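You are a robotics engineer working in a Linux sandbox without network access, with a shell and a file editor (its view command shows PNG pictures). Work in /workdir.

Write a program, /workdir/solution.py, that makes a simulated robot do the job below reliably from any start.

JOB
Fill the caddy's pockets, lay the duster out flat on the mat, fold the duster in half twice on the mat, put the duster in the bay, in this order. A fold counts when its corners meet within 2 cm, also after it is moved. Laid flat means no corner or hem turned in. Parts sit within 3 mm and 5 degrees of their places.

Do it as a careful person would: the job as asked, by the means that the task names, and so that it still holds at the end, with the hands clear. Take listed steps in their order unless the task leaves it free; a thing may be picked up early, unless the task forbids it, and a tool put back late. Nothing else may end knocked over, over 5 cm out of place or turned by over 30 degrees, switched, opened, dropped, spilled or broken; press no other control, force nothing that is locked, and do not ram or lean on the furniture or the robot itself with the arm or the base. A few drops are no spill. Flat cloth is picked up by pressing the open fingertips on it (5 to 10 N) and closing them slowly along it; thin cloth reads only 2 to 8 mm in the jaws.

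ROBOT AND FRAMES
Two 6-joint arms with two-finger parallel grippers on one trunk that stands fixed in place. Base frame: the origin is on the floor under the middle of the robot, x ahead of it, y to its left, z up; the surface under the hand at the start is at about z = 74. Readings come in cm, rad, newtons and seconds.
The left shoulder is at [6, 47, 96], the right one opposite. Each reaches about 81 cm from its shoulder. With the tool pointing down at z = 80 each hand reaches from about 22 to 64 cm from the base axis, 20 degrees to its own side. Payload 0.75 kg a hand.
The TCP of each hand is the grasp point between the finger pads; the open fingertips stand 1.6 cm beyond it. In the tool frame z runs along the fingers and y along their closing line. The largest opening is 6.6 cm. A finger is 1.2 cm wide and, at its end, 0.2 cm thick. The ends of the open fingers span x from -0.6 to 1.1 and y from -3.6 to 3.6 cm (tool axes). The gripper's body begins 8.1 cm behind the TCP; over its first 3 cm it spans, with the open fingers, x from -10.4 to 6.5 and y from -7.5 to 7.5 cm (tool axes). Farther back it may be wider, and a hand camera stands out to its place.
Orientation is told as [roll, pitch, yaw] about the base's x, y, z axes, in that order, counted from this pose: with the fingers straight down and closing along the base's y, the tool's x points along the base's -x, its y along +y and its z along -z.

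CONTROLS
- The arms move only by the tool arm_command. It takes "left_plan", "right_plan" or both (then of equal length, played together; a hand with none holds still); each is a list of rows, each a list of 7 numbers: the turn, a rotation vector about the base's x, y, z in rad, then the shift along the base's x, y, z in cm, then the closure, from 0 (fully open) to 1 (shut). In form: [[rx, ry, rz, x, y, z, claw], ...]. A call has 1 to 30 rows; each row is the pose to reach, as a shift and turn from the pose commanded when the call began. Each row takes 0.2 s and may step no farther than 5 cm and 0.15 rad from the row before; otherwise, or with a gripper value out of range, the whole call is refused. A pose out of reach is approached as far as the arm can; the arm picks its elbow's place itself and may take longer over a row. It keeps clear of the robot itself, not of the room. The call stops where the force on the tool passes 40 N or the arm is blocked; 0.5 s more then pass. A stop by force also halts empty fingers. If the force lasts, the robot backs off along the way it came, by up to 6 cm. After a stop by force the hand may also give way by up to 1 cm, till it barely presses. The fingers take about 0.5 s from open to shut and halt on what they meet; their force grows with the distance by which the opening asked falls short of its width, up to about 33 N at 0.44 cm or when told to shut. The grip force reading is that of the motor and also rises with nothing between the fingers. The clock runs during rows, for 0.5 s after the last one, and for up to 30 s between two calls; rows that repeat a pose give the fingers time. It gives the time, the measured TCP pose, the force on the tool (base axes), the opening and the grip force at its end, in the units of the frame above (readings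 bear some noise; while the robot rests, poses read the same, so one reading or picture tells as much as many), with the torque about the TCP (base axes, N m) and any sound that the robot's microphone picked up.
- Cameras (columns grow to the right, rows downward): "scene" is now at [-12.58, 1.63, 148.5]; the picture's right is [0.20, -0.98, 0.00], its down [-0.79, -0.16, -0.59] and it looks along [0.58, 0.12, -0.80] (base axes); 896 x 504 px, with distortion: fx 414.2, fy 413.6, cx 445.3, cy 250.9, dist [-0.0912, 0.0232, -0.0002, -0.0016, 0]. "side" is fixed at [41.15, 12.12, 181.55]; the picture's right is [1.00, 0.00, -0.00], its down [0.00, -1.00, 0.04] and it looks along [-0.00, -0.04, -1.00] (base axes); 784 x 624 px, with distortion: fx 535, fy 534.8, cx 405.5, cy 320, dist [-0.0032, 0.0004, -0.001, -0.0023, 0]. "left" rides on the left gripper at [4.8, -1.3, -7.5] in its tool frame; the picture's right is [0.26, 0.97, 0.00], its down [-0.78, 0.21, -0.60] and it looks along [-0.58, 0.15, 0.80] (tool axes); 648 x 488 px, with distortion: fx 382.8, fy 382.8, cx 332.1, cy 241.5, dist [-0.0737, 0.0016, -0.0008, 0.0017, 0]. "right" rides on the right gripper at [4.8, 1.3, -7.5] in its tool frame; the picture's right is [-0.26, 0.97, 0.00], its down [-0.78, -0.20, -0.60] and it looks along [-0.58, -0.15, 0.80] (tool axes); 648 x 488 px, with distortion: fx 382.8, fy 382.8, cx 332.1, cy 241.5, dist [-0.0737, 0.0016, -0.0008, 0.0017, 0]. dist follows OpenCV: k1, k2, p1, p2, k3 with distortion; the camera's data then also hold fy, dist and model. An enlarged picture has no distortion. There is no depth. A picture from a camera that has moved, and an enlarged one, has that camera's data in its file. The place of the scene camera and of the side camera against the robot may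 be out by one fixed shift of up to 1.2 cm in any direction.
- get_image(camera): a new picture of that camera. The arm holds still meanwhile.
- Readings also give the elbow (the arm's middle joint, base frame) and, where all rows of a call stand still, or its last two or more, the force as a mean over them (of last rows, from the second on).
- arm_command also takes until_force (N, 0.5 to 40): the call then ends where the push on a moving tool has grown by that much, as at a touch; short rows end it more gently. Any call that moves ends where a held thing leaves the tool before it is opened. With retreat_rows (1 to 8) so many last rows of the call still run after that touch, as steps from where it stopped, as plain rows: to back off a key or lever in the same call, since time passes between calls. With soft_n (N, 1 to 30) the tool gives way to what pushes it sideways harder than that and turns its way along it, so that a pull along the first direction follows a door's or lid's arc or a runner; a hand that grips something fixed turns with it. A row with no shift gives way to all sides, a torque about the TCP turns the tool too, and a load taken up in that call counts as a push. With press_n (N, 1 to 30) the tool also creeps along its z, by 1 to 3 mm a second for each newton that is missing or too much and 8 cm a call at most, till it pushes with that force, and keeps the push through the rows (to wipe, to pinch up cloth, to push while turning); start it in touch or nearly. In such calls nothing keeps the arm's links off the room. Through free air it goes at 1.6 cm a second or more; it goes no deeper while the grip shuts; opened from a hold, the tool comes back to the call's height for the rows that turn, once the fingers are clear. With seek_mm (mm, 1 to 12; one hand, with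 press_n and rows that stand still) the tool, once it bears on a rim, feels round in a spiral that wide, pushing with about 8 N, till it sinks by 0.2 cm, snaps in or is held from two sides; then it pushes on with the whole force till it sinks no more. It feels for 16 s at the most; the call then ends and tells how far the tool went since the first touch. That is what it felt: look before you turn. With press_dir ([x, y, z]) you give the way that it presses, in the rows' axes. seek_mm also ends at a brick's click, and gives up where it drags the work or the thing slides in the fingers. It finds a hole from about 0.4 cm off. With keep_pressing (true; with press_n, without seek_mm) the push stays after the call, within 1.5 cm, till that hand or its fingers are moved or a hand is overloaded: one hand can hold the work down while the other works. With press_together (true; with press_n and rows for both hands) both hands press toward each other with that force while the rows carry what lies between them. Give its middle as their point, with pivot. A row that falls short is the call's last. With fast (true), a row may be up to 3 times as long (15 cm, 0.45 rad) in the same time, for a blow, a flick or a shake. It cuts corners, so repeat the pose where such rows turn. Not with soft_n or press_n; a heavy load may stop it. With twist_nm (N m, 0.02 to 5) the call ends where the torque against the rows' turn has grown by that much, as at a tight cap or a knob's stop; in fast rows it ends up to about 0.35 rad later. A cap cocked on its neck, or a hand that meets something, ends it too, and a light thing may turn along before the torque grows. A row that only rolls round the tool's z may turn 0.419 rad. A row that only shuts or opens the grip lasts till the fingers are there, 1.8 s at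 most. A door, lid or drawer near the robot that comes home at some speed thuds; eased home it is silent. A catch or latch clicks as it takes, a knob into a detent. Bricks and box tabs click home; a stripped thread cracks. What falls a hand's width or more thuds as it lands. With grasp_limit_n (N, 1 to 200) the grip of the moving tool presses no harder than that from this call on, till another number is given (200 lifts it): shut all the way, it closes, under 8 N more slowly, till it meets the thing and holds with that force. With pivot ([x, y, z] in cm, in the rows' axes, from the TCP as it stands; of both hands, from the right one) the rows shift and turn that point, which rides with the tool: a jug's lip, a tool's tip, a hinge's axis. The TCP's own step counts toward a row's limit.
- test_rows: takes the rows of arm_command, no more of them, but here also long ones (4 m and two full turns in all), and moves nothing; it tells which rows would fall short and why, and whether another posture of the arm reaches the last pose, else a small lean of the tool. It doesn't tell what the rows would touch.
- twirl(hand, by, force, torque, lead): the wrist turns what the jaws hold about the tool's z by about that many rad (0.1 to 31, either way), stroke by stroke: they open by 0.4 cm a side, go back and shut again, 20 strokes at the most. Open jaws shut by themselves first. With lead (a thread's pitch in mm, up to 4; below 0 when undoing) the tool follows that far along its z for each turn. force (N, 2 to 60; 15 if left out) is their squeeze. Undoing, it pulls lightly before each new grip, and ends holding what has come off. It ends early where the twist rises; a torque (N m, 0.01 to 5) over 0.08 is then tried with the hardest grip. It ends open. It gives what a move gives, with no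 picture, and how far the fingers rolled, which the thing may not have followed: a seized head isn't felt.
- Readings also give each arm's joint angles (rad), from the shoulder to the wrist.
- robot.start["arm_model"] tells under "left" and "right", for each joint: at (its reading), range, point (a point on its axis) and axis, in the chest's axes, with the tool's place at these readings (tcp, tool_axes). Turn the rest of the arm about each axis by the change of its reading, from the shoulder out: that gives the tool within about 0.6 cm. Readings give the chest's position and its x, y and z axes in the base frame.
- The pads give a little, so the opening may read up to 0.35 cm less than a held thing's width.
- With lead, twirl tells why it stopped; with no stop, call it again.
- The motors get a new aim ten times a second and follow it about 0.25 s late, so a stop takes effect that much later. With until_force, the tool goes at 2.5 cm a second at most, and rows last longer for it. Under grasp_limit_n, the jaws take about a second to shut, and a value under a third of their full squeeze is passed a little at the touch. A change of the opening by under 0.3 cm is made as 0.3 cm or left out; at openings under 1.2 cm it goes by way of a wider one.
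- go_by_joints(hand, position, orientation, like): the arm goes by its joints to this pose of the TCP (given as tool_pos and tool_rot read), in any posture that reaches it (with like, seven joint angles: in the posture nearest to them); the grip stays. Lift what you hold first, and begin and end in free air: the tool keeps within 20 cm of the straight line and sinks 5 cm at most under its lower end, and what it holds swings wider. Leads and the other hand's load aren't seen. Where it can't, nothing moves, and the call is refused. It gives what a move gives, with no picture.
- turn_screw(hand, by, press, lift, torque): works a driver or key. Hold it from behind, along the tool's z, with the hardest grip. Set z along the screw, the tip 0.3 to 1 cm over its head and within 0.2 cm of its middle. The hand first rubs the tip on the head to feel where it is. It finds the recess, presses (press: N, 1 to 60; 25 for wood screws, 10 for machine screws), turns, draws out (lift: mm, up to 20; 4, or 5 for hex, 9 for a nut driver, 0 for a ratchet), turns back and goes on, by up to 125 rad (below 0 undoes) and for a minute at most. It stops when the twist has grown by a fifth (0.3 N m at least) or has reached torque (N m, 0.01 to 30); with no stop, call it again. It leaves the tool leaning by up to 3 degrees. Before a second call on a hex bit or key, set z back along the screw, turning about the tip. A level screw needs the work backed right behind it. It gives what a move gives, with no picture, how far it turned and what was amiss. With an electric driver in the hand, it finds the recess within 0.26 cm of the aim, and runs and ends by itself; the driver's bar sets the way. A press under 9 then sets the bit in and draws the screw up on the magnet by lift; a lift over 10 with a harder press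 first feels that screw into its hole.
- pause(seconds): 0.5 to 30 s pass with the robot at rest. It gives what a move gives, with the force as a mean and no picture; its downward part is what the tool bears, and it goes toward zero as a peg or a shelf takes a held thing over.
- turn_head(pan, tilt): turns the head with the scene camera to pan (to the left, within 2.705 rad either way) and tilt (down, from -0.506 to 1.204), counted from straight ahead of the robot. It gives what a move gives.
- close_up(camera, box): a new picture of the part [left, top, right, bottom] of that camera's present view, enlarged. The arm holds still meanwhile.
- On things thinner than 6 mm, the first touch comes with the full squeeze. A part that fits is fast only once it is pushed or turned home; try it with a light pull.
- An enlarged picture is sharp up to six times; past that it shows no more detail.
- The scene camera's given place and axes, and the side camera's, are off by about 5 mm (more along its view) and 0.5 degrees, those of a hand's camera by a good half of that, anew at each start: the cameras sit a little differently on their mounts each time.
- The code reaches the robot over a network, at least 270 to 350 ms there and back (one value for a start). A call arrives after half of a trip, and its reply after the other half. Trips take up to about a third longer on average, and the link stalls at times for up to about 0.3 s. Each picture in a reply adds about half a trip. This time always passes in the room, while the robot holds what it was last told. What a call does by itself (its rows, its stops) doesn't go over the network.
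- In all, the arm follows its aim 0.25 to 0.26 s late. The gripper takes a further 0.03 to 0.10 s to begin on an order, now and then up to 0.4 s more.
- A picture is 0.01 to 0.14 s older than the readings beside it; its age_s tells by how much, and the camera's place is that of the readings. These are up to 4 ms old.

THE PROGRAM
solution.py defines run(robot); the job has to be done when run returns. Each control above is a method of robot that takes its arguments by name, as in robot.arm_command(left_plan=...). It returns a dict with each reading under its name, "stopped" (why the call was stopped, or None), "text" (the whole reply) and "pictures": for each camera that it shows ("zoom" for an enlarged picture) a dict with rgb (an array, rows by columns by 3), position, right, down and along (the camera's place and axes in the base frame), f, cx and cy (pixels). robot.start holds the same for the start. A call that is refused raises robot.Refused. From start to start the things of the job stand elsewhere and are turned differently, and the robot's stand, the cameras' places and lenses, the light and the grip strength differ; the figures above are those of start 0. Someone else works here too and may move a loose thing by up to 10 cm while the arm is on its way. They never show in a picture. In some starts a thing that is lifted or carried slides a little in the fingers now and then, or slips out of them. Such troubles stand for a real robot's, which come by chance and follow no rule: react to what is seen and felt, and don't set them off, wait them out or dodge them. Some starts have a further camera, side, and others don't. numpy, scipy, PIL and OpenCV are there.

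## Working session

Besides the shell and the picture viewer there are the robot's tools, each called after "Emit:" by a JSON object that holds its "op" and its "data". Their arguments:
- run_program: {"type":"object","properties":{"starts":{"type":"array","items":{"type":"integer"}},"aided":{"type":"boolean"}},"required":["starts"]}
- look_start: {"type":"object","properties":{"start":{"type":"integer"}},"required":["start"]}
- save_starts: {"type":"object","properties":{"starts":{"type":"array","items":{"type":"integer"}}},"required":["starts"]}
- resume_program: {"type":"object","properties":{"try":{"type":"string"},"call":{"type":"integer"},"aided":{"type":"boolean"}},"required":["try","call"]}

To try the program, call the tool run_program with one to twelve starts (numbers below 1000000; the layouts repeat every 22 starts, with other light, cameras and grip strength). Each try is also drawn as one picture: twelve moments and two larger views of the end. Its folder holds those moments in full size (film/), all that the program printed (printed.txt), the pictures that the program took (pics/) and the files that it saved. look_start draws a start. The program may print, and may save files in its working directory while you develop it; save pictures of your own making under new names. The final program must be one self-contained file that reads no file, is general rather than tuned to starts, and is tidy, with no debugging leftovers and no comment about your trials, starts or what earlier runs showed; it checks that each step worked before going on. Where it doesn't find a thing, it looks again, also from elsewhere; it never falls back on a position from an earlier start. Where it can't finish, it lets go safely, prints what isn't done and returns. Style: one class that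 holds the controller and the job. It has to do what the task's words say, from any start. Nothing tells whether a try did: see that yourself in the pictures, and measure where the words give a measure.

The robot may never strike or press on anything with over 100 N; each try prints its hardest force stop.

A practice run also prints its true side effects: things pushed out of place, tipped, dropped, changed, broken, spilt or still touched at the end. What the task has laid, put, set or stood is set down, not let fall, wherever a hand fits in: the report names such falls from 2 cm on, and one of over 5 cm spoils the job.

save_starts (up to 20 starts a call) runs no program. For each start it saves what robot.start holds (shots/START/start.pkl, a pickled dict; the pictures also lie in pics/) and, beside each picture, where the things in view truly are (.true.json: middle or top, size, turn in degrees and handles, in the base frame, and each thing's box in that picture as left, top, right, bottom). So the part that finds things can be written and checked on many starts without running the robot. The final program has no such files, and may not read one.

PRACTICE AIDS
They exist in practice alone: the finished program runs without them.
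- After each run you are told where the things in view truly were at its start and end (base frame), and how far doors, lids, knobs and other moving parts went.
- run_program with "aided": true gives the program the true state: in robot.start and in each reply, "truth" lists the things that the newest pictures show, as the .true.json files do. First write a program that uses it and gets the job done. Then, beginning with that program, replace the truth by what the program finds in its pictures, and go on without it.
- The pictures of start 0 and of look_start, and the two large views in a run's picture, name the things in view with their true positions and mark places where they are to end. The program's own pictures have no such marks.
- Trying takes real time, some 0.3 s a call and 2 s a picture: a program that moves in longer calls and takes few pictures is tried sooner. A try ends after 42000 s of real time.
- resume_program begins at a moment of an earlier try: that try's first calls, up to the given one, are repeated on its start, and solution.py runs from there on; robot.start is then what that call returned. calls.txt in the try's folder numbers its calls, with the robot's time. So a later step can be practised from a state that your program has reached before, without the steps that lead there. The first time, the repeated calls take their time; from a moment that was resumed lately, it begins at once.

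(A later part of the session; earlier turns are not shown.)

```bash
cd /workdir; cat src/d_ctrl.py
```

```text
# ---------------------------------------------------------------- the job

class CaddyJob:
    """The controller of the two arms and the cameras, and the job that they do."""

    def __init__(self, robot):
        self.robot = robot
        self.state = robot.start
        chest = np.array(self.state["chest position"], float)
        self.arms = {hand: arm_shape(self.state["arm_model"][hand], chest, SIDE[hand]) for hand in SIDE}
        self.aim = {hand: self.reading(hand) for hand in SIDE}
        self.gap = {hand: self.state[hand + "_opening"] for hand in SIDE}
        self.frame = {name: view_of(picture) for name, picture in self.state["pictures"].items()}
        self.scene_fix = (np.eye(3), np.zeros(3))
        self.shots = {hand: [] for hand in SIDE}
        self.mat = None
        self.caddy = None
        self.found = {}
        self.doubted = set()
        self.handled = Counter()
        self.laid = None

    # ------------------------------------------------------------ moving

    def call(self, control, **arguments):
        reply = getattr(self.robot, control)(**arguments)
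        if "left_tool_pos" in reply:
            self.state = reply
        return reply

    def note(self, text):
        print(text)

    def reading(self, hand):
        return (np.array(self.state[hand + "_tool_pos"], float),
                Rotation.from_euler("xyz", self.state[hand + "_tool_rot"]).as_matrix() @ DOWNWARD)

    def pose(self, hand):
        """Where the tool really is."""
        return true_pose(self.arms[hand], *self.reading(hand))

    def goal(self, hand):
        """Where the tool is told to be; it trails this by friction and load."""
        return true_pose(self.arms[hand], *self.aim[hand])

    def opening(self, hand):
        return self.state[hand + "_opening"]

    def travel(self, paths, speed=18.0, rows=1, rest=0, **options):
        """Lead hands through waypoints (place, axes, gap); None keeps a value. True unless stopped."""
        route = [{hand: (*self.goal(hand), self.gap[hand]) for hand in paths}]
        for points in zip(*paths.values()):
            ends = {hand: [old if new is None else new for old, new in zip(route[-1][hand], (*point, None, None, None))]
                    for hand, point in zip(paths, points)}
            route += rows_between(self.arms, route[-1], ends, speed * ROW_TIME, 0.13, rows)
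        plan, last = [], {hand: (*self.aim[hand], self.gap[hand]) for hand in paths}
        for row in route[1:]:
            ends = {hand: (*motor_pose(self.arms[hand], place, axes), gap) for hand, (place, axes, gap) in row.items()}
            plan += rows_between(self.arms, last, ends, 4.9, 0.146, 1)
            last = ends
        plan += plan[-1:] * rest
        return all(self.play(plan[first:first + 30], options) for first in range(0, len(plan), 30))

    def play(self, rows, options):
        plans = {hand + "_plan": [] for hand in rows[0]}
        for row in rows:
            for hand, (place, axes, gap) in row.items():
                change = np.r_[turn_of(axes @ self.aim[hand][1].T), place - self.aim[hand][0]]
                plans[hand + "_plan"].append([*change.tolist(), float(np.clip(1 - gap / FULL_GAP, 0, 1))])
        reply = self.call("arm_command", **plans, **options)
        stopped = reply["stopped"] or "out of reach" in reply["text"]
        if stopped:
            self.call("pause", seconds=0.5)
        for hand, (place, axes, gap) in rows[-1].items():
            self.aim[hand] = self.reading(hand) if stopped else (place, axes)
            self.gap[hand] = gap
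        return not stopped

    def move(self, hand, place=None, axes=None, gap=None, **options):
        return self.travel({hand: [(place, axes, gap)]}, **options)

    def shift(self, hand, offset, **options):
        return self.move(hand, self.goal(hand)[0] + offset, **options)

    def making_up(self, hand, pose):
        """The command for a pose, with what the tool now lacks of its command added."""
        now, goal = self.pose(hand), self.goal(hand)
        return goal[0] + pose[0] - now[0], pose[1] @ now[1].T @ goal[1]

    def steer(self, hand, pose, **options):
        return self.move(hand, *self.making_up(hand, pose), rest=1, **options)

    def park(self, *hands):
        """Take hands up and out of the scene camera's view of the table."""
        paths = {}
        for hand in hands:
            place, axes = self.goal(hand)
            home = self.arms[hand].shoulder + [24.0, 6.0 * SIDE[hand], 6.0]
            above = np.r_[place[:2], max(place[2], TABLE + 15)]
            paths[hand] = [(above, axes), (), (home, tool_axes(0.0), FULL_GAP)]
        self.travel(paths, speed=22, rest=1)
        for hand in hands:
            if norm(self.reading(hand)[0] - self.aim[hand][0]) > 1.2:
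                self.call("pause", seconds=0.5)
                self.aim[hand] = self.reading(hand)

    # ------------------------------------------------------------ looking

    def grab(self, camera, box=None):
        if box is None:
            self.frame[camera] = view_of(self.call("get_image", camera=camera)["pictures"][camera])
            return self.frame[camera]
        return view_of(self.call("close_up", camera=camera, box=box)["pictures"]["zoom"])

    def levelled(self, view):
        rotation, shift = self.scene_fix
        return posed(view, view.place + shift, rotation @ view.axes)

    def scene(self, points=None):
        """A picture of the scene camera: all of its view, or enlarged round these points."""
        if points is None:
            return self.levelled(self.grab("scene"))
        whole = self.levelled(self.frame["scene"])
        pixels = project(whole, points).reshape(-1, 2)
        size = np.array(whole.rgb.shape[1::-1])
        low = np.clip(pixels.min(0), 0, size - 40)
        high = np.clip(pixels.max(0), low + 39, size)
        return self.levelled(self.grab("scene", [int(value) for value in np.r_[low, high]]))

    def shoot(self, hand):
        return Bag(view=self.grab(hand), reading=self.reading(hand))

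    def glance(self, hand):
        return hand_view(self.arms[hand], self.shoot(hand))

    # ------------------------------------------------------------ calibrating

    def find_table(self):
        """Face the mat and level the scene camera on it."""
        for pan, tilt in ((-0.1, 0.9), (0.4, 0.8), (-0.6, 0.8), (0.0, 0.6)):
            self.call("turn_head", pan=pan, tilt=tilt)
            self.call("pause", seconds=0.5)
            self.mat = find_mat(self.scene())
            if self.mat is None:
                continue
            view = self.scene(at_height(square(self.mat.centre, 22), 0.0))
            found = align_to_mat(view, self.mat, at_height(self.mat.centre, 0.0), True)
            if found:
                self.scene_fix = (found[0].axes @ view.axes.T, found[0].place - view.place)
                return True
        return False

    def mat_viewpoints(self, hand, count):
        """Poses, as unlike one another as can be, from which the hand's camera sees the mat."""
        arm, rng, poses = self.arms[hand], np.random.default_rng(0), []
        for _ in range(4000):
            place = at_height(self.mat.centre + rng.uniform([-22, -40], [12, 40]), rng.uniform(17, 27))
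            axes = tool_axes(heading(place - arm.shoulder) + rng.uniform(-1.3, 1.3), rng.uniform(-0.3, 0.7))
            sight = axes @ [-0.45, 0, 0.89]
            spot = place[:2] - sight[:2] * (place[2] - TABLE + 3) / sight[2]
            if (np.abs(spot - self.mat.centre).max() < 14 and place[0] > 27 and place[1] * SIDE[hand] > -14
                    and reaches(arm, place, axes, 1.5)):
                poses.append((place, axes))
        angles = np.array([inverse(arm, *pose) for pose in poses]) * [2, 1, 1, 1, 1, 0.6]
        chosen = [int(norm(angles - np.median(angles, 0)).argmin())]
        while len(chosen) < count:
            chosen.append(int(norm(angles[:, None] - angles[chosen]).min(1).argmax()))
        order = chosen[:1]
        while len(order) < count:
            order.append(min(set(chosen) - set(order), key=lambda k: norm(angles[k] - angles[order[-1]])))
        return [poses[k] for k in order]

    def refit_arm(self, hand):
        """Find the joint offsets, base shift and camera mount that explain all pictures of the mat."""
        arm, shots = self.arms[hand], self.shots[hand]
        doubt = np.repeat([0.04, 0.04, 0.9, 0.3, 0.006], 3)

        def residuals(errors):
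            parts = [errors / doubt]
            for shot in shots:
                view = hand_view(arm, shot, errors)
                parts += [turn_of(view.axes @ shot.true.axes.T) / 0.0015, (view.place - shot.true.place) / 0.06]
            return np.concatenate(parts)

        fit = least_squares(residuals, arm.errors, loss="soft_l1", f_scale=2.0, x_scale=doubt)
        arm.errors = fit.x
        return float(np.median(np.abs(fit.fun[15:])))

    def calibrate(self, hand):
        arm = self.arms[hand]
        for place, axes in self.mat_viewpoints(hand, 8):
            self.move(hand, place, axes, FULL_GAP, speed=22, rest=3)
            shot = self.shoot(hand)
            found = align_to_mat(hand_view(arm, shot), self.mat, self.pose(hand)[0], len(self.shots[hand]) < 3)
            if found:
                shot.true = found[0]
                self.shots[hand].append(shot)
                spread = self.refit_arm(hand)
        return len(self.shots[hand]) >= 5 and spread < 1.5
```

```bash
cd /workdir; cat dev/dbg.py dev/cl3.py dev/ear.py dev/corner.py dev/states.py dev/rep.py dev/pa.py; cat solution.py; cat dev/cl2.py
```

```text
import sys,time,pickle,os
from job import *
np.set_printoptions(precision=2, suppress=True, linewidth=200)
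cv2.setNumThreads(1)
class Dbg(CaddyJob):
    def __init__(s,robot):
        s.out=open('log.txt','w'); s.n=0; s.t0=time.time(); s.truth={}; s.log=[]; s.tag=None
        st=robot.start
        if 'arm_model' not in st:
            s.robot=robot; return
        s.keep(st); super().__init__(robot)
    def keep(s,r):
        for t in r.get('truth') or []: s.truth[t['name']]=t
    def call(s,c,**k):
        r=super().call(c,**k); s.n+=1; s.keep(r)
        if r.get('stopped') and 'until_force' not in k: s.note('   STOPPED '+str(r['stopped']))
        if c in('get_image','close_up'):
            P=next(iter(r['pictures'].values()))
            s.log.append(dict(n=s.n,cam=k['camera'],tag=s.tag,pic={a:b for a,b in P.items() if a!='rgb'},read={a:b for a,b in s.state.items() if a not in('pictures','text','truth')},truth=dict(s.truth),fix=s.scene_fix,arms={h:Bag(**vars(a)) for h,a in s.arms.items()},mat=s.mat,gap=dict(s.gap)))
            pickle.dump(s.log,open('log.pkl','wb'))
        return r
    def note(s,*a): print(f"[{s.n}|p{len(s.log)}|t{s.state['t']:.0f}|r{time.time()-s.t0:.0f}]",*a,file=s.out,flush=True)
    def show(s,tag,*hs):
        s.note(tag,*(f"{h[0]}: p={s.pose(h)[0]} e={s.pose(h)[0]-s.goal(h)[0]} F={s.state[h+'_wrist_force']} o={s.opening(h)} g={s.state[h+'_grasp_force']}" for h in hs))
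    def side(s,pts):
        w=s.frame['side']; px=project(w,pts).reshape(-1,2); size=np.array(w.rgb.shape[1::-1])
        lo=np.clip(px.min(0),0,size-40); hi=np.clip(px.max(0),lo+39,size)
        return s.grab('side',[int(v) for v in np.r_[lo,hi]])
    def save(s,name=None):
        d={k:v for k,v in vars(s).items() if k not in('robot','out','log','shots')}
        pickle.dump(d,open(name or f'state{s.n}.pkl','wb')); s.note('saved state')
    def restore(s,name):
        st=s.robot.start; vars(s).update(pickle.load(open(name,'rb'))); s.t0=time.time(); s.shots={h:[] for h in SIDE}
    def off(s):
        "table frame minus true frame, at the mat"
        return np.r_[s.mat.centre-np.array(s.truth['mat']['top'][:2]),0]
    def to_table(s,P):
        P=np.array(P,float); m=np.array(s.truth['mat']['top']); return (P-m)@about_z(s.mat.yaw).T+at_height(s.mat.centre,0.)
    def dus(s,tag=''):
        d=s.truth['duster']; s.note('duster',tag,d['own_corners'],'open',d['lies_open'],'top',d['top_z']); return s.to_table(d['own_corners'])
def box(c,r,h=0.):
    return at_height(np.array(c)[:2]+r*np.array([[1,1],[1,-1],[-1,1],[-1,-1.]]),h)
def loadlog(run):
    import glob
    run=sorted(glob.glob(f'/workdir/runs/{run}' if 'start' in run else f'/workdir/runs/{run}*'))[0]
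    log=pickle.load(open(run+'/log.pkl','rb')); fs=[f for f in sorted(glob.glob(run+'/pics/*.png'),key=lambda f:int(os.path.basename(f).split('_')[0])) if not os.path.basename(f).startswith('000')]
    for e,f in zip(log,fs): e['file']=f
    return log
def getview(e):
    v=view_of({**e['pic'],'rgb':cv2.imread(e['file'])[:,:,::-1].copy()}); h=e['cam']
    if h=='scene': return posed(v,v.place+e['fix'][1],e['fix'][0]@v.axes)
    if h=='side': return v
    return hand_view(e['arms'][h],Bag(view=v,reading=getread(e,h)))
def getread(e,h): return np.array(e['read'][h+'_tool_pos']),Rotation.from_euler('xyz',e['read'][h+'_tool_rot']).as_matrix()@DOWNWARD
def getpose(e,h): return true_pose(e['arms'][h],*getread(e,h))
def totable(e,P):
    m=np.array(e['truth']['mat']['top']); return (np.array(P,float)-m)@about_z(e['mat'].yaw).T+at_height(e['mat'].centre,0.)
L,R_=LEFT,RIGHT
def start_no(): 
    import re
    return int(re.search(r'start(\d+)',os.getcwd()).group(1))
def setup(j):
    f=f'/workdir/cache/{start_no()}.pkl'; os.makedirs('/workdir/cache',exist_ok=True)
    j.park(L,R_)
    if os.path.exists(f):
        j.mat,j.scene_fix,errs,j.frame['scene']=pickle.load(open(f,'rb')); j.call('turn_head',pan=-0.1,tilt=0.9)
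        for h in SIDE: j.arms[h].errors=errs[h]
    else:
        assert j.find_table()
        for h in (R_,L):
            j.tag='cal'; ok=j.calibrate(h); a=j.arms[h].errors
            j.note(h,ok,len(j.shots[h]),'%.2f'%j.refit_arm(h),np.degrees(a[:6]),a[6:12],np.degrees(a[12:])); j.park(h)
        j.frame['scene'].maps.clear()
        pickle.dump((j.mat,j.scene_fix,{h:j.arms[h].errors for h in SIDE},j.frame['scene']),open(f,'wb'))
    j.tag=None
def guarded(cls,body):
    def run(robot):
        import traceback
        j=cls(robot)
        try: body(j)
        except Exception: traceback.print_exc(file=j.out); j.out.flush(); print('EXC')
    return run
from dbg import *
import job
class D3(Dbg):
    def play(s,rows,o):
        ok=super().play(rows,o)
        if 'short' in s.state['text']: s.note('   SHORT',' | '.join(l for l in s.state['text'].split('\n') if 'short' in l)[:300])
        return ok
    def take_up(s,hs):
        super().take_up(hs); s.note('  up',*[f"{h[0]} {s.tip(h)} o={s.opening(h)} g={s.state[h+'_grasp_force']}" for h in hs])
    def come_down(s,poses,*a):
        super().come_down(poses,*a)
        for h,(p,R) in poses.items(): s.plan.setdefault(h,p+tip_offset(R)); s.plan.setdefault(h+'y',R[:,1])
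        s.dump()
        s.note('  at',*[f"{h[0]} e={s.pose(h)[0]-p} lean={np.degrees(np.arcsin(-R[2,0])):.0f} F={s.state[h+'_wrist_force'][2]}" for h,(p,R) in poses.items()])
    def smooth_out(s,hs,*a):
        s.note('  down',*[f"{h[0]} {s.tip(h)} o={s.opening(h)}" for h in hs]); super().smooth_out(hs,*a)
    def pull_taut(s,*a):
        w=super().pull_taut(*a); s.note('  width %.1f'%w); return w
    def best_pair(s,*a):
        b=super().best_pair(*a); s.note('pair',b and (round(b.merit,2),b.way)); return b
    def see_duster(s):
        d=super().see_duster(); s.plan={}; s.log[-1]['plan']=s.plan; s.log[-1]['laid']=s.laid; s.log[-1]['tag']='duster'; s.dump()
        r=fit_rectangle(d.outline); t=s.truth.get('duster'); x=''
        if t:
            C=np.array(t['own_corners']); D=norm(C[:,None]-C[None]); x=f'true {t["lies_open"]} top {t["top_z"]-74:.1f} {[round(float(D[i,k]),1) for i,k in((0,1),(1,2),(2,3),(3,0),(0,2),(1,3))]}'
        s.note(f'LOOK {d.area/CLOTH**2:.2f} at',r.centre-s.mat.centre,r.size,'%.0f'%np.degrees(r.yaw),r.blunt,'%.2f'%r.stray,x); s.save(f's{s.n}.pkl'); return d
    def dump(s): pickle.dump(s.log,open('log.pkl','wb'))
    def save(s,name):
        for v in s.frame.values(): v.maps.clear()
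        pickle.dump({k:v for k,v in vars(s).items() if k not in('robot','out','log','shots')},open(name,'wb'))
    def cloth_loop(s,n,folds=0):
        for k in range(n):
            d=s.see_duster(); r=fit_rectangle(d.outline)
            if folds==2 and r.size.max()<19: break
            if folds>=1 and has_shape(r,CLOTH/2,CLOTH,1.5): s.note('FOLD2'); s.fold_across(r); folds=2; continue
            p=s.first_fold_pinches(r)
            if p: s.note('FOLD1'); s.fold_lengthwise(p); folds=1; continue
            folds=0; s.open_further(d,s.laid is None)
        else: s.see_duster()
from cl3 import *
class E3(D3):
    def st(j,tag,k=1):
        h=j.h; j.glance(h); C=j.to_table(j.truth['duster']['own_corners']); D=[round(float(norm(C[k]-C[(k+i)%4])),1) for i in(1,3,2)]; j.note(tag,D,C[k]); j.C=C
        j.out2=unit((C[k]-C[(k+2)%4])[:2]); j.c=C[k][:2]; return min(D[:2])>28.4
    def face(j,h,spot,d):
        "yaw with the closing line along d"
        y=heading(across(d)); s=heading(spot[:2]-j.arms[h].shoulder[:2]); return s+wrap(y-s,np.pi)
    def rub(j,h,a,b,g0,g1,d,force=4,n=8):
        "fingers' middle from a to b, gap g0 to g1, closing line d"
        p=j.stance(h,at_height(a,.3),j.face(h,a,d),gap=g0); j.come_down({h:p},g0,4.); g=j.goal(h)[0]; s=np.r_[b-a,0]
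        j.travel({h:[(g,None,g0)]*4+[(g+s*t,None,g0+(g1-g0)*t) for t in np.linspace(0,1,n+1)[1:]]},press_n=force,press_dir=[0,0,-1])
        j.note('   rub',j.tip(h),j.state[h+'_wrist_force'],j.opening(h))
    def off_(j,h):
        j.shift(h,7*UP,rest=1); j.aim[h][0][2]=j.reading(h)[0][2]+.7
import sys,glob; sys.path.insert(0,'/workdir/dev')
from dbg import *
# usage: corner.py run:n:k ...
ims=[]
for a in sys.argv[1:]:
    run,n,k=a.split(':'); e=[e for e in loadlog(run) if e['n']==int(n)][0]; v=getview(e); C=totable(e,e['truth']['duster']['own_corners']); c=C[int(k)]
    N=200; s=20; g=(np.arange(N)-N/2)/s
    P=np.stack(np.broadcast_arrays(c[0]-g[:,None],c[1]-g[None,:],74.2),-1)
    im=np.nan_to_num(sample(v.rgb,project(v,P))).astype(np.uint8)[:,:,::-1].copy(); q=on_level(v,project(v,c),.2)
    cv2.circle(im,(int(N/2-(q[1]-c[1])*s),int(N/2-(q[0]-c[0])*s)),2,(0,0,255),-1); cv2.putText(im,f'{run[9:]} {n} z{c[2]-74:.1f}',(3,14),0,.45,(255,255,255),1); ims.append(im)
ims+=[ims[0]*0]*(-len(ims)%8)
cv2.imwrite('/workdir/v/s.png',np.vstack([np.hstack(ims[i:i+8]) for i in range(0,len(ims),8)]))
import sys,glob; sys.path.insert(0,'/workdir/dev')
from dbg import *
def tile(e,n=250,s=4.6,label=''):
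    v=getview(e); d=find_duster(v,e['mat']); c=d.centre if d else e['mat'].centre; g=(np.arange(n)-n/2)/s
    P=np.stack(np.broadcast_arrays(c[0]-g[:,None],c[1]-g[None,:],74.2),-1)
    im=np.nan_to_num(sample(cv2.GaussianBlur(v.rgb,(0,0),1.),project(v,P))).astype(np.uint8)[:,:,::-1].copy()
    px=lambda q:(int(n/2-(q[1]-c[1])*s),int(n/2-(q[0]-c[0])*s))
    if 'duster' in e['truth']:
        for k,q in enumerate(totable(e,e['truth']['duster']['own_corners'])):
            p=px(on_level(v,project(v,np.array(q)),.2)); cv2.circle(im,p,2,(0,0,255),-1); cv2.putText(im,str(k),p,0,.4,(0,0,255),1)
    if d:
        for t in outline_tips(d,e.get('laid')): cv2.circle(im,px(t.spot),int(1+8*t.odds),(255,255,255),1)
    pl=e.get('plan',{})
    for h,col in((L,(255,0,0)),(R_,(255,0,255))):
        if h in pl: cv2.line(im,px(pl[h]+2.25*pl[h+'y']),px(pl[h]-2.25*pl[h+'y']),col,2)
    cv2.putText(im,f"{label} n{e['n']} {d.area/858 if d else 0:.2f}",(3,14),0,.45,(0,0,0),3); cv2.putText(im,f"{label} n{e['n']} {d.area/858 if d else 0:.2f}",(3,14),0,.45,(255,255,255),1)
    return im
if __name__=='__main__':
    num=sys.argv[1] if sys.argv[1]!='last' else os.path.basename(sorted(glob.glob('/workdir/runs/*'))[-1])[:3]
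    cols=int(sys.argv[2]); n=1680//cols; rows=[]; a=int(sys.argv[3]) if len(sys.argv)>3 else 0
    for run in sorted(glob.glob(f'/workdir/runs/{num}*')):
        run=os.path.basename(run); ims=[tile(e,n,n/50,run[9:]) for e in [e for e in loadlog(run) if e['tag']=='duster'][a:a+cols]]
        rows.append(np.hstack(ims+[np.zeros((n,n,3),np.uint8)]*(cols-len(ims))))
    cv2.imwrite('/workdir/v/s.png',np.vstack(rows))
import sys,glob,re
for r in sorted(glob.glob(f'/workdir/runs/{sys.argv[1]}*')):
    print('==',r.split('/')[-1]); L=open(r+'/log.txt').read().split('\n'); out=[]
    for l in L:
        h,_,t=l.partition('] '); t=t.strip(); n=h[1:].split('|')[0]
        if t.startswith('MOVE'): w=t.split(); k=w.index('cost'); out.append(f"\n {n} {w[k-3]} {w[k-2][0]} {w[k-1]} L{w[k+3]}:"); 
        elif t.startswith('miss'): out.append('m')
        elif t.startswith('held'): out.append('h'+t.split()[1][1:])
        elif t.startswith('caddy'): out.append('c'+t.split()[1][1:])
        elif t.startswith('see'): out.append('s'+t.split()[1][1:])
        elif t.startswith('lower'): out.append('v'+t.split()[1])
        elif t.startswith('picked'): out.append('P'+t.split()[1][0])
        elif t.startswith('put'): out.append('='+t.split()[1][0])
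        elif t.startswith('SURVEY'): out.append('['+t.split()[1]+']')
        elif t.startswith(('!!','STOPPED','SHORT','DONE','handlook','right','left')): out.append('{'+t[:110]+'}'+(h.split('|')[2] if t.startswith('DONE') else ''))
        elif not l.startswith('[') and l: out.append('\n'+l[:160])
    print(' '.join(out).replace('m m','mm').replace('m m','mm'))
from cl3 import *
TN=dict(zip([p.name for p in PARTS],['small screw pot','spare push switch','spare lock relay','fuse case','pocket torch','pocket line tester','lens cleaner bottle']))
class P3(D3):
    def tr(s,p):
        t=s.truth.get(TN[p.name]); return t and f"true {s.to_table(t['centre'])[:2]} foot {t['foot_top_z'][0]-74:.1f} yaw {t['yaw']} tilt {t['tilt']}"
    def survey(s):
        s.tag='survey'; ok=super().survey(); s.log[-1]['found']=dict(s.found); s.log[-1]['caddy']=s.caddy; s.dump(); s.save(f's{s.n}.pkl')
        s.note('SURVEY',''.join('S' if s.is_seated(p) else '-' if p.name not in s.found else 'u' if s.found[p.name][1][2,2]>.9 else 'F' for p in PARTS),s.caddy and s.caddy[0][:2])
        for p in PARTS:
            t=s.truth.get(TN[p.name])
            if t and (p.name not in s.found or t['tilt']>3 or norm(placed(s.found[p.name],p.height/2*UP)-s.to_table(t['centre']))>.3): s.note('   !!',p.name,s.found.get(p.name,[0])[0],s.tr(p))
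        return ok
    def move_part(s,pl):
        s.note('MOVE',pl.part.name,pl.hand,'seat' if pl.rim else 'aside',f'cost {pl.cost:.1f} lean {np.degrees(np.arcsin(-pl.grip[1][2,0])):.0f} w {pl.width}',s.found[pl.part.name][0][:2],pl.target[0][:2]); s.tag='pick '+pl.part.name; super().move_part(pl)
    def pick(s,pl):
        h=super().pick(pl); s.note('  picked',h,pl.held and pl.held[0]-undone(pl.grip)[0],s.opening(pl.hand),s.tr(pl.part)); s.tag='put '+pl.part.name; return h
    def check_hold(s,pl,v):
        held=pl.held; h=super().check_hold(pl,v); s.log[-1].update(held=held,held2=pl.held,caddy=s.caddy,hand=pl.hand); s.dump(); return h
    def put(s,pl,*a):
        ok=super().put(pl,*a); s.note('  put',ok,s.opening(pl.hand)); return ok
    def recognise(s,v,h):
        old=set(s.found); super().recognise(v,h)
        if s.log[-1]['cam']!='scene': s.note('  handlook',set(s.found)-old)
import sys; sys.path.insert(0,'/workdir/dev')
from ear import *
def body(j):
    j.restore('/workdir/runs/023_start11/s52.pkl'); j.state=j.robot.start; j.plan={}; j.log=[]; h=j.h=R_
    d=j.see_duster(); j.tag='ear'; C=j.dus(); c=C[1][:2]; o=unit((C[1]-C[3])[:2]); a=c-5.5*o; yaw=j.face(h,a,o)
    def st(t):
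        j.glance(h); C=j.to_table(j.truth['duster']['own_corners']); tp=j.tip(h); j.note(t,'tipz %.1f'%(tp[2]-74),'out %.1f'%((C[1]-tp)[:2]@o),'z %.1f'%(C[1][2]-74),'dist %.1f'%norm(C[1]-tp))
    j.pinch({h:j.stance(h,at_height(a,.3),yaw)}); st('pinched')
    for s,z in((2.5,2.),(5,3.),(7.5,4.),(10,5.),(12.5,4.),(15,2.)):
        j.carry({h:[(a-s*o,z,yaw)]},speed=8); st('drag')
    j.smooth_out([h],[0,0]); j.see_duster(); j.log[-1]['tag']='ear'; j.dus()
run=guarded(E3,body)
from cl import *
def about_x(a):
    c,s=np.cos(a),np.sin(a); return np.array([[1,0,0],[0,c,-s],[0,s,c]])
class Cl2(Cl):
    def hp(s,h,xy,z,yaw,lean=0.,tilt=(0,0)):
        "carry pose; tilt = way the fingers point, as a plane vector in rad"
        t=at_height(xy,float(z)); out=unit((t-s.arms[h].shoulder)[:2])
        for a in np.arange(0,1.3,.03):
            v=np.array(tilt)+a*out; R=turn([v[1],-v[0],0])@tool_axes(yaw,lean)
            if reaches(s.arms[h],t-R@TIPV,R): return t-R@TIPV,R
        s.note('  NOREACH hp',h,t,yaw); R=tool_axes(yaw,lean); return t-R@TIPV,R
    def go(s,pts,speed=14,**k):
        return s.travel({h:[s.hp(h,*p) for p in P] for h,P in pts.items()},speed=speed,**k)
    def touch(s,T,press):
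        s.travel({h:[(s.goal(h)[0]+(p-s.pose(h)[0])-press*UP,R@s.pose(h)[1].T@s.goal(h)[1])] for h,(p,R) in T.items()},speed=5,rest=1)
    def nip(s,spots,gap=4.5,press=.6,least=0.,z=0.15):
        T={h:s.tp(h,xy,z,yaw,least) for h,(xy,yaw) in spots.items()}
        s.travel({h:[(np.r_[s.goal(h)[0][:2],max(s.goal(h)[0][2],p[2]+7)],None),(p+7*UP,R,gap),(p+1.2*UP,R)] for h,(p,R) in T.items()},rest=1)
        s.touch(T,press)
        for h in T: s.note('  down',h[0],'err',s.pose(h)[0]-T[h][0],np.degrees(T[h][1].T@turn_of(s.pose(h)[1]@T[h][1].T)),'F',s.state[h+'_wrist_force'])
        g0={h:s.goal(h)[0] for h in T}
        s.travel({h:[(None,None,g) for g in np.arange(gap-1,1.9,-1)]+[(None,None,1.4),(g0[h]+1.0*UP,None),(None,None),(None,None,0.)] for h in T})
        s.show('  nip',*T)
        s.travel({h:[(s.goal(h)[0]+1.5*UP,None)] for h in T},speed=8,rest=1); s.show('  lift',*T)
        for k in range(3):
            W=[h for h in T if s.state[h+'_grasp_force']<14]
            if not W: break
            s.travel({h:[(g0[h]+1.0*UP,None),(None,None),(None,None,1.3),(None,None,0.),(s.goal(h)[0],None)] for h in W},rest=1); s.show('  again',*W)
    def resync(s):
        s.call('pause',seconds=.5)
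        for h in SIDE: s.aim[h]=s.reading(h); s.gap[h]=s.opening(h)
    def unnip(s,hs,gap=4.5,press=.6,out=None):
        T={h:(s.pose(h)[0]+(74.15-s.tip(h)[2])*UP,s.pose(h)[1]) for h in hs}
        s.touch(T,press)
        s.travel({h:[(s.goal(h)[0]+(out[h] if out else 0),None,gap)] for h in hs},rows=4,rest=1)
        s.show('  unnip',*hs)
        s.travel({h:[(s.goal(h)[0]+8*UP,None)] for h in hs})
    def away(s,*hs):
        s.travel({h:[(np.r_[s.goal(h)[0][:2],max(s.goal(h)[0][2],86)],None),s.hp(h,[30,SIDE[h]*36],20,-SIDE[h]*.6)] for h in hs},speed=22)
    def look(s,tag,c=None,r=22):
        c=s.mat.centre if c is None else c
        s.scene(box(c,r)); C=s.dus(tag); D=norm(C[:,None]-C[None]); s.note('   pair',[round(float(D[i,k]),1) for i,k in((0,1),(1,2),(2,3),(3,0),(0,2),(1,3))]); return C

def edge_spots(j,C,il,ir,side=1.8,deep=2.9):
    e=unit((C[il]-C[ir])[:2]); n=across(e); cen=C.mean(0)
    n=n*np.sign(n@(cen-C[il])[:2]); a=heading(e)
    return {L:(C[il][:2]-side*e+deep*n,wrap(a+np.pi)),R_:(C[ir][:2]+side*e+deep*n,a)}
YY={L:-np.pi/2,R_:np.pi/2}
def toward_pass(j,w,x0,cy):
    j.go({h:[(j.tip(h),12,YY[h],.3),([x0+24,cy+SIDE[h]*w/2],27,YY[h],.3)] for h in SIDE},rest=2); j.show('up',L,R_)
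    j.go({h:[([x0+x,cy+SIDE[h]*w/2],z,YY[h],.3) for x,z in((26,25),(19,21.5),(3,3.5),(0,1.))] for h in SIDE})
    j.unnip((L,R_),out={h:np.array([-2.3,0,0]) for h in SIDE}); j.away(L,R_)
def trial(j,h,xy,yaw,gap=4.5,press=.6,roll=0.,slide=(0,0),step=1.,z=.25,lift=5,tag='',back=True):
    "roll: lowers the finger on the left of the facing way when negative"
    p,R=j.hp(h,xy,z,yaw,0.,roll*across(toward(yaw))); slide=np.r_[slide,0]
    j.travel({h:[(np.r_[j.goal(h)[0][:2],max(j.goal(h)[0][2],p[2]+6)],None),(p+5*UP,R,gap),(p+1.2*UP,R)]},rest=1)
    j.touch({h:(p,R)},press); F=j.state[h+'_wrist_force'][2]; g0=j.goal(h)[0]; t0=j.tip(h)
    gs=list(np.arange(gap-step,1.7,-step))+[1.4]
    j.travel({h:[(g0+slide*(gap-g)/gap,None,g) for g in gs]+[(g0+slide,None,.55),(None,None,0.)]})
    o=j.opening(h); t1=j.tip(h); j.move(h,g0+slide+lift*UP,speed=8,rest=1); j.glance(h)
    j.note(f'{tag} F {F} z {t0[2]-74:.2f} at',t0[:2],'moved',(t1-t0)[:2],f'o {o} lifted o {j.opening(h)} g',j.state[h+'_grasp_force'],j.truth['duster']['own_corners'])
    if back:
        j.move(h,g0+slide,speed=8); j.travel({h:[(g0,None,gap)]},rows=2); j.shift(h,5*UP)
def soft(j,spots,gap=5.5,force=5,step=.45,least=0.,z=.3,roll=0.,slide=(0,0)):
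    T={h:j.tp(h,xy,z,yaw,least) if not roll else j.hp(h,xy,z,yaw,0.,roll*across(toward(yaw))) for h,(xy,yaw) in spots.items()}; slide=np.r_[slide,0]
    j.travel({h:[(np.r_[j.goal(h)[0][:2],max(j.goal(h)[0][2],p[2]+7)],None),(p+6*UP,R,gap),(p+1.5*UP,R)] for h,(p,R) in T.items()},rest=1)
    j.touch(T,-.6); j.touch(T,0.)
    for h in T: j.note('  down',h[0],'err',j.pose(h)[0]-T[h][0],np.degrees(T[h][1].T@turn_of(j.pose(h)[1]@T[h][1].T)),'F',j.state[h+'_wrist_force'])
    gs=list(np.arange(gap-step,1.6,-step))+[1.3]
    j.travel({h:[(None,None,gap)]*4+[(j.goal(h)[0]+slide*(gap-g)/gap,None,g) for g in gs]+[(j.goal(h)[0]+slide,None,.55),(None,None,0.)] for h in T},press_n=force,press_dir=[0,0,-1])
    j.show('  soft',*T); j.note('  tips',*[j.tip(h) for h in T]); return j.state['text']
def firm(j,*hs):
    g0={h:j.goal(h)[0] for h in hs}
    j.travel({h:[(g0[h]+2.2*UP,None)] for h in hs},speed=8,rest=1); j.show('  lift',*hs)
    for k in range(3):
        W=[h for h in hs if j.state[h+'_grasp_force']<12]
        if not W: break
        j.travel({h:[(g0[h]+.7*UP,None),(None,None),(None,None,1.3),(None,None,0.),(j.goal(h)[0],None)] for h in W},rest=1); j.show('  again',*W)
def level(j,pts):
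    "go and make up for the sag"
    T={h:j.hp(h,*p) for h,p in pts.items()}
    j.travel({h:[t] for h,t in T.items()},speed=14,rest=2)
    return {h:T[h][0][2]-j.pose(h)[0][2] for h in T}
def lay_pass(j,w,xf,cy,H=24.2):
    j.go({h:[(j.tip(h),10,YY[h],.3),([xf-8,cy+SIDE[h]*w/2],H+4,YY[h],.3)] for h in SIDE})
    dz=level(j,{h:([xf+3.5,cy+SIDE[h]*w/2],H+3.,YY[h],.3) for h in SIDE}); j.show('up',L,R_); j.note('dz',dz)
    j.go({h:[([xf+x,cy+SIDE[h]*w/2],z+dz[h],YY[h],.3) for x,z in((-1,H-.5),(-H+1.5,3.),(-H-.5,1.))] for h in SIDE})
    j.unnip((L,R_),press=.3,out={h:np.array([-2.6,0,0]) for h in SIDE}); j.away(L,R_)
def fold1(j,C,cy,xe):
    cen=C.mean(0)[:2]; Cl=C[np.argsort(-C[:,1])]
    ml,mr=Cl[:2,:2].mean(0),Cl[2:,:2].mean(0); e=unit(ml-mr); a=heading(e)
    soft(j,{L:(ml-2.2*e,wrap(a+np.pi)),R_:(mr+2.2*e,a)},gap=4.5,force=4,step=.7,least=.3); firm(j,L,R_); w=norm(ml-mr)-4.4+.8; cx=(ml+mr)[0]/2
    j.go({h:[([cx+x,cy+SIDE[h]*w/2],z,YY[h],.3) for x,z in ((0,5),(0,11))] for h in SIDE},speed=10)
    dz=level(j,{h:([xe+16,cy+SIDE[h]*w/2],15.5,YY[h],.3) for h in SIDE}); j.look('tent')
    j.go({h:[([xe+x,cy+SIDE[h]*w/2],z+dz[h],YY[h],.3) for x,z in((12,12),(2,3),(0,1))] for h in SIDE},speed=10)
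    j.travel({h:[(j.goal(h)[0],None,2.),(j.goal(h)[0]+[-3,0,.5],None,3.),(j.goal(h)[0]+[-4,0,7.],None,3.)] for h in SIDE},speed=8)
    j.away(L,R_)
def scoop(j,h,edge,inward,gap=4.5,outside=.8,roll=.07,press=.5,pics=False):
    yaw=j.face(h,edge,heading(across(inward))); xy=edge+(gap/2-outside)*inward; slide=np.r_[inward*gap/2,0]
    p,R=j.hp(h,xy,.25,yaw,0.,roll*inward)
    j.travel({h:[(np.r_[j.goal(h)[0][:2],max(j.goal(h)[0][2],p[2]+6)],None),(p+6*UP,R,gap),(p+1.5*UP,R)]},rest=1)
    j.touch({h:(p,R)},-.6); j.touch({h:(p,R)},press); F=j.state[h+'_wrist_force'][2]; g0=j.goal(h)[0]; t0=j.tip(h)
    if pics: j.glance(h)
    gs=list(np.arange(gap-.75,1.7,-.75))+[1.4]; rows=[(g0+slide*(gap-g)/gap,None,g) for g in gs]+[(g0+slide,None,.55),(None,None,0.)]
    if pics: j.travel({h:rows[:2]}); j.glance(h); rows=rows[2:]
    j.travel({h:rows}); j.note(f'  scoop F {F} z {t0[2]-74:.2f} at',t0[:2],'moved',(j.tip(h)-t0)[:2],'o',j.opening(h)); firm(j,h)
    if pics: j.glance(h)
    return yaw
def feather(j,h,xy,yaw,gap=6.,step=.4,over=.04,relax=.3):
    p,R=j.tp(h,xy,.15,yaw); T={h:(p,R)}
    j.travel({h:[(np.r_[j.goal(h)[0][:2],max(j.goal(h)[0][2],p[2]+7)],None),(p+6*UP,R,gap),(p+1.5*UP,R)]},rest=1)
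    j.touch(T,-.7); j.touch(T,.5); zc=j.tip(h)[2]; F=j.state[h+'_wrist_force'][2]; log=[]
    for k in range(12):
        j.shift(h,relax*UP,speed=3); log.append((round(j.tip(h)[2]-zc,2),j.state[h+'_wrist_force'][2]))
        if j.tip(h)[2]>zc+.3: break
    for k in range(14):
        j.shift(h,-.15*UP,speed=3); log.append((round(j.tip(h)[2]-zc,2),j.state[h+'_wrist_force'][2]))
        if j.tip(h)[2]<zc+over: break
    j.note('  feather zc %.2f F'%(zc-74),F,' '.join('%.2f/%.1f'%l for l in log))
    j.travel({h:[(None,None,g) for g in list(np.arange(gap-step,1.6,-step))+[1.3,.55,0.]]}); j.show('  shut',h)
def mfold2(j,h,c,e,a,H=15.5):
    j.go({h:[(c+y*e,z,a) for y,z in ((0,5),(0,11))]},speed=10); dz=level(j,{h:(c+3*e,H,a)})[h]; j.look('tent2'); j.show('up',h)
    j.go({h:[(c+y*e,z+dz,a) for y,z in((-1,12),(-10,3.5),(-12,1.2))]},speed=10); e3=np.r_[e,0]
    j.travel({h:[(j.goal(h)[0],None,2.5),(j.goal(h)[0]-3*e3+.5*UP,None,3.5),(j.goal(h)[0]-4*e3+7*UP,None)]},speed=8)
    j.away(h); C=j.look('fold2'); j.save(); return C
def straddle(j,h,xy,yaw,gap,z,clear=3.5):
    p,R=j.tp(h,xy,z,yaw); T={h:(p,R)}
    j.travel({h:[(None,None,gap),(j.goal(h)[0]+(74+clear-j.tip(h)[2])*UP,None),(p+(clear-z)*UP,R),(p+1.2*UP,R)]},speed=8,rest=1)
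    j.touch(T,-.5); j.touch(T,0); j.note('  straddle',j.tip(h),j.state[h+'_wrist_force'])
    j.travel({h:[(None,None,g) for g in list(np.arange(gap-.6,1.6,-.6))+[1.3,.55,0.]]}); j.show('  shut',h)
```

```bash
cd /workdir; cat runs/037_start11/log.txt | tail -40; ls runs/037_start11 runs/037_start11/pics | head -60
```

```text
[53|p1|t128|r2] LOOK 1.00 at [-2.46  2.99] [29.36 29.44] 1 [0.56 0.15 0.27 2.58] 1.64 true 0.97 top 1.4 [26.6, 27.4, 29.1, 29.4, 41.4, 38.0]
[53|p1|t128|r2] duster  [[56.7, 6.5, 74.1], [54.6, -20.0, 74.1], [27.3, -22.6, 74.6], [27.3, 6.5, 74.1]] open 0.97 top 75.4
[56|p1|t136|r22]   at r e=[-0.19 -0.23 -0.23] lean=-1 F=2.1
[58|p1|t143|r71]   up r [ 50.94 -16.49  74.66] o=0.19 g=33.4
[59|p2|t143|r75] pinched tipz 0.7 out 3.9 z 0.1 dist 4.1
[61|p3|t144|r89] drag tipz 1.8 out 4.6 z 0.1 dist 5.0
[63|p4|t146|r102] drag tipz 2.8 out 3.4 z 0.2 dist 4.4
[65|p5|t148|r115] drag tipz 3.9 out 2.1 z 0.1 dist 4.4
[67|p6|t149|r128] drag tipz 4.7 out 1.2 z 0.1 dist 4.8
[69|p7|t151|r141] drag tipz 4.7 out 3.6 z 0.1 dist 5.9
[71|p8|t153|r156] drag tipz 3.4 out 4.6 z 0.3 dist 5.7
[71|p8|t153|r156]   down r [40.73 -6.02 77.43] o=0.19
[75|p9|t164|r252] LOOK 0.59 at [-1.93  3.44] [25.66 24.36] 2 [ 3.6   0.2   4.55 15.96] 9.45 true 0.59 top 4.0 [18.5, 21.4, 28.9, 28.7, 39.9, 21.3]
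[75|p9|t164|r252] duster  [[58.4, 3.2, 74.4], [45.5, -10.1, 74.2], [29.9, -24.7, 74.1], [29.7, 4.2, 74.1]] open 0.59 top 78.0
runs/037_start11:
calls.txt
film
film.png
log.pkl
log.txt
pics
printed.txt
s53.pkl
s75.pkl
solution.py

runs/037_start11/pics:
073_zoom.json
073_zoom.png
074_zoom.json
074_zoom.png
081_right.json
081_right.png
084_right.json
084_right.png
086_right.json
086_right.png
088_right.json
088_right.png
090_right.json
090_right.png
092_right.json
092_right.png
095_right.json
095_right.png
100_zoom.json
100_zoom.png
```

```bash
cd /workdir; grep -h -E "LOOK|pair|FOLD" runs/023_start14/log.txt | cut -c1-170; python3 dev/states.py 023 9
```

```text
[3|p1|t5|r10] LOOK 0.21 at [ 5.02 20.55] [ 7.66 25.19] -11 [3.53 1.25 1.77 2.24] 1.99 true 0.2 top 4.8 [9.2, 12.9, 10.3, 16.1, 21.4, 7.2]
[14|p2|t35|r165] LOOK 0.41 at [-3.69  7.68] [12.95 27.83] -14 [2.38 2.12 0.74 2.37] 1.58 true 0.41 top 6.7 [7.4, 23.4, 7.0, 16.5, 17.8, 21.9]
[14|p2|t35|r165] pair (np.float64(0.71), np.float64(1.0))
[30|p3|t75|r485] LOOK 0.36 at [12.65 -1.62] [10.92 29.12] -9 [6.52 0.95 4.32 1.56] 2.78 true 0.35 top 3.8 [14.7, 18.7, 10.2, 22.1, 22.5, 24.7]
[30|p3|t75|r486] pair (np.float64(0.73), np.float64(1.0))
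[51|p4|t129|r942] LOOK 0.55 at [ 9.45 -1.26] [20.26 27.48] 40 [ 4.94  1.54  2.5  14.22] 7.47 true 0.54 top 4.3 [23.0, 21.5, 24.3, 28.5, 35.9, 6.4]
[51|p4|t129|r943] pair (np.float64(0.53), np.float64(-1.0))
[69|p5|t184|r1493] LOOK 0.56 at [-2.32 -3.82] [26.73 21.69] -6 [16.13  4.61  1.03  2.57] 7.87 true 0.56 top 3.3 [23.8, 23.9, 24.6, 28.7, 36.6, 5.0]
[69|p5|t184|r1493] pair (np.float64(0.4), np.float64(-1.0))
[82|p6|t222|r1789] LOOK 0.67 at [-0.68  0.29] [28.05 20.69] 4 [1.43 2.82 1.09 1.66] 1.87 true 0.67 top 3.4 [13.9, 22.4, 21.3, 27.7, 33.4, 26.1]
[82|p6|t222|r1790] pair (np.float64(0.7), np.float64(-1.0))
[97|p7|t267|r2149] LOOK 0.95 at [1.01 1.07] [28.31 29.31] 6 [0.18 2.97 1.35 0.1 ] 1.97 true 0.93 top 2.5 [28.3, 29.1, 24.4, 28.7, 40.2, 37.9]
[97|p7|t267|r2149] pair (np.float64(0.94), np.float64(1.0))
[112|p8|t305|r2365] LOOK 0.99 at [ 1.97 -1.36] [29.2 29.2] -5 [0.3  0.68 0.21 0.96] 0.70 true 0.97 top 1.3 [28.5, 28.6, 28.9, 29.1, 41.4, 39.9]
[112|p8|t305|r2365] FOLD1
[122|p9|t347|r2656] LOOK 0.46 at [ 0.33 -3.36] [13.48 29.7 ] -2 [1.16 0.67 0.46 0.91] 1.15 true 0.48 top 3.1 [1.8, 28.6, 2.5, 28.9, 29.5, 28.1]
```

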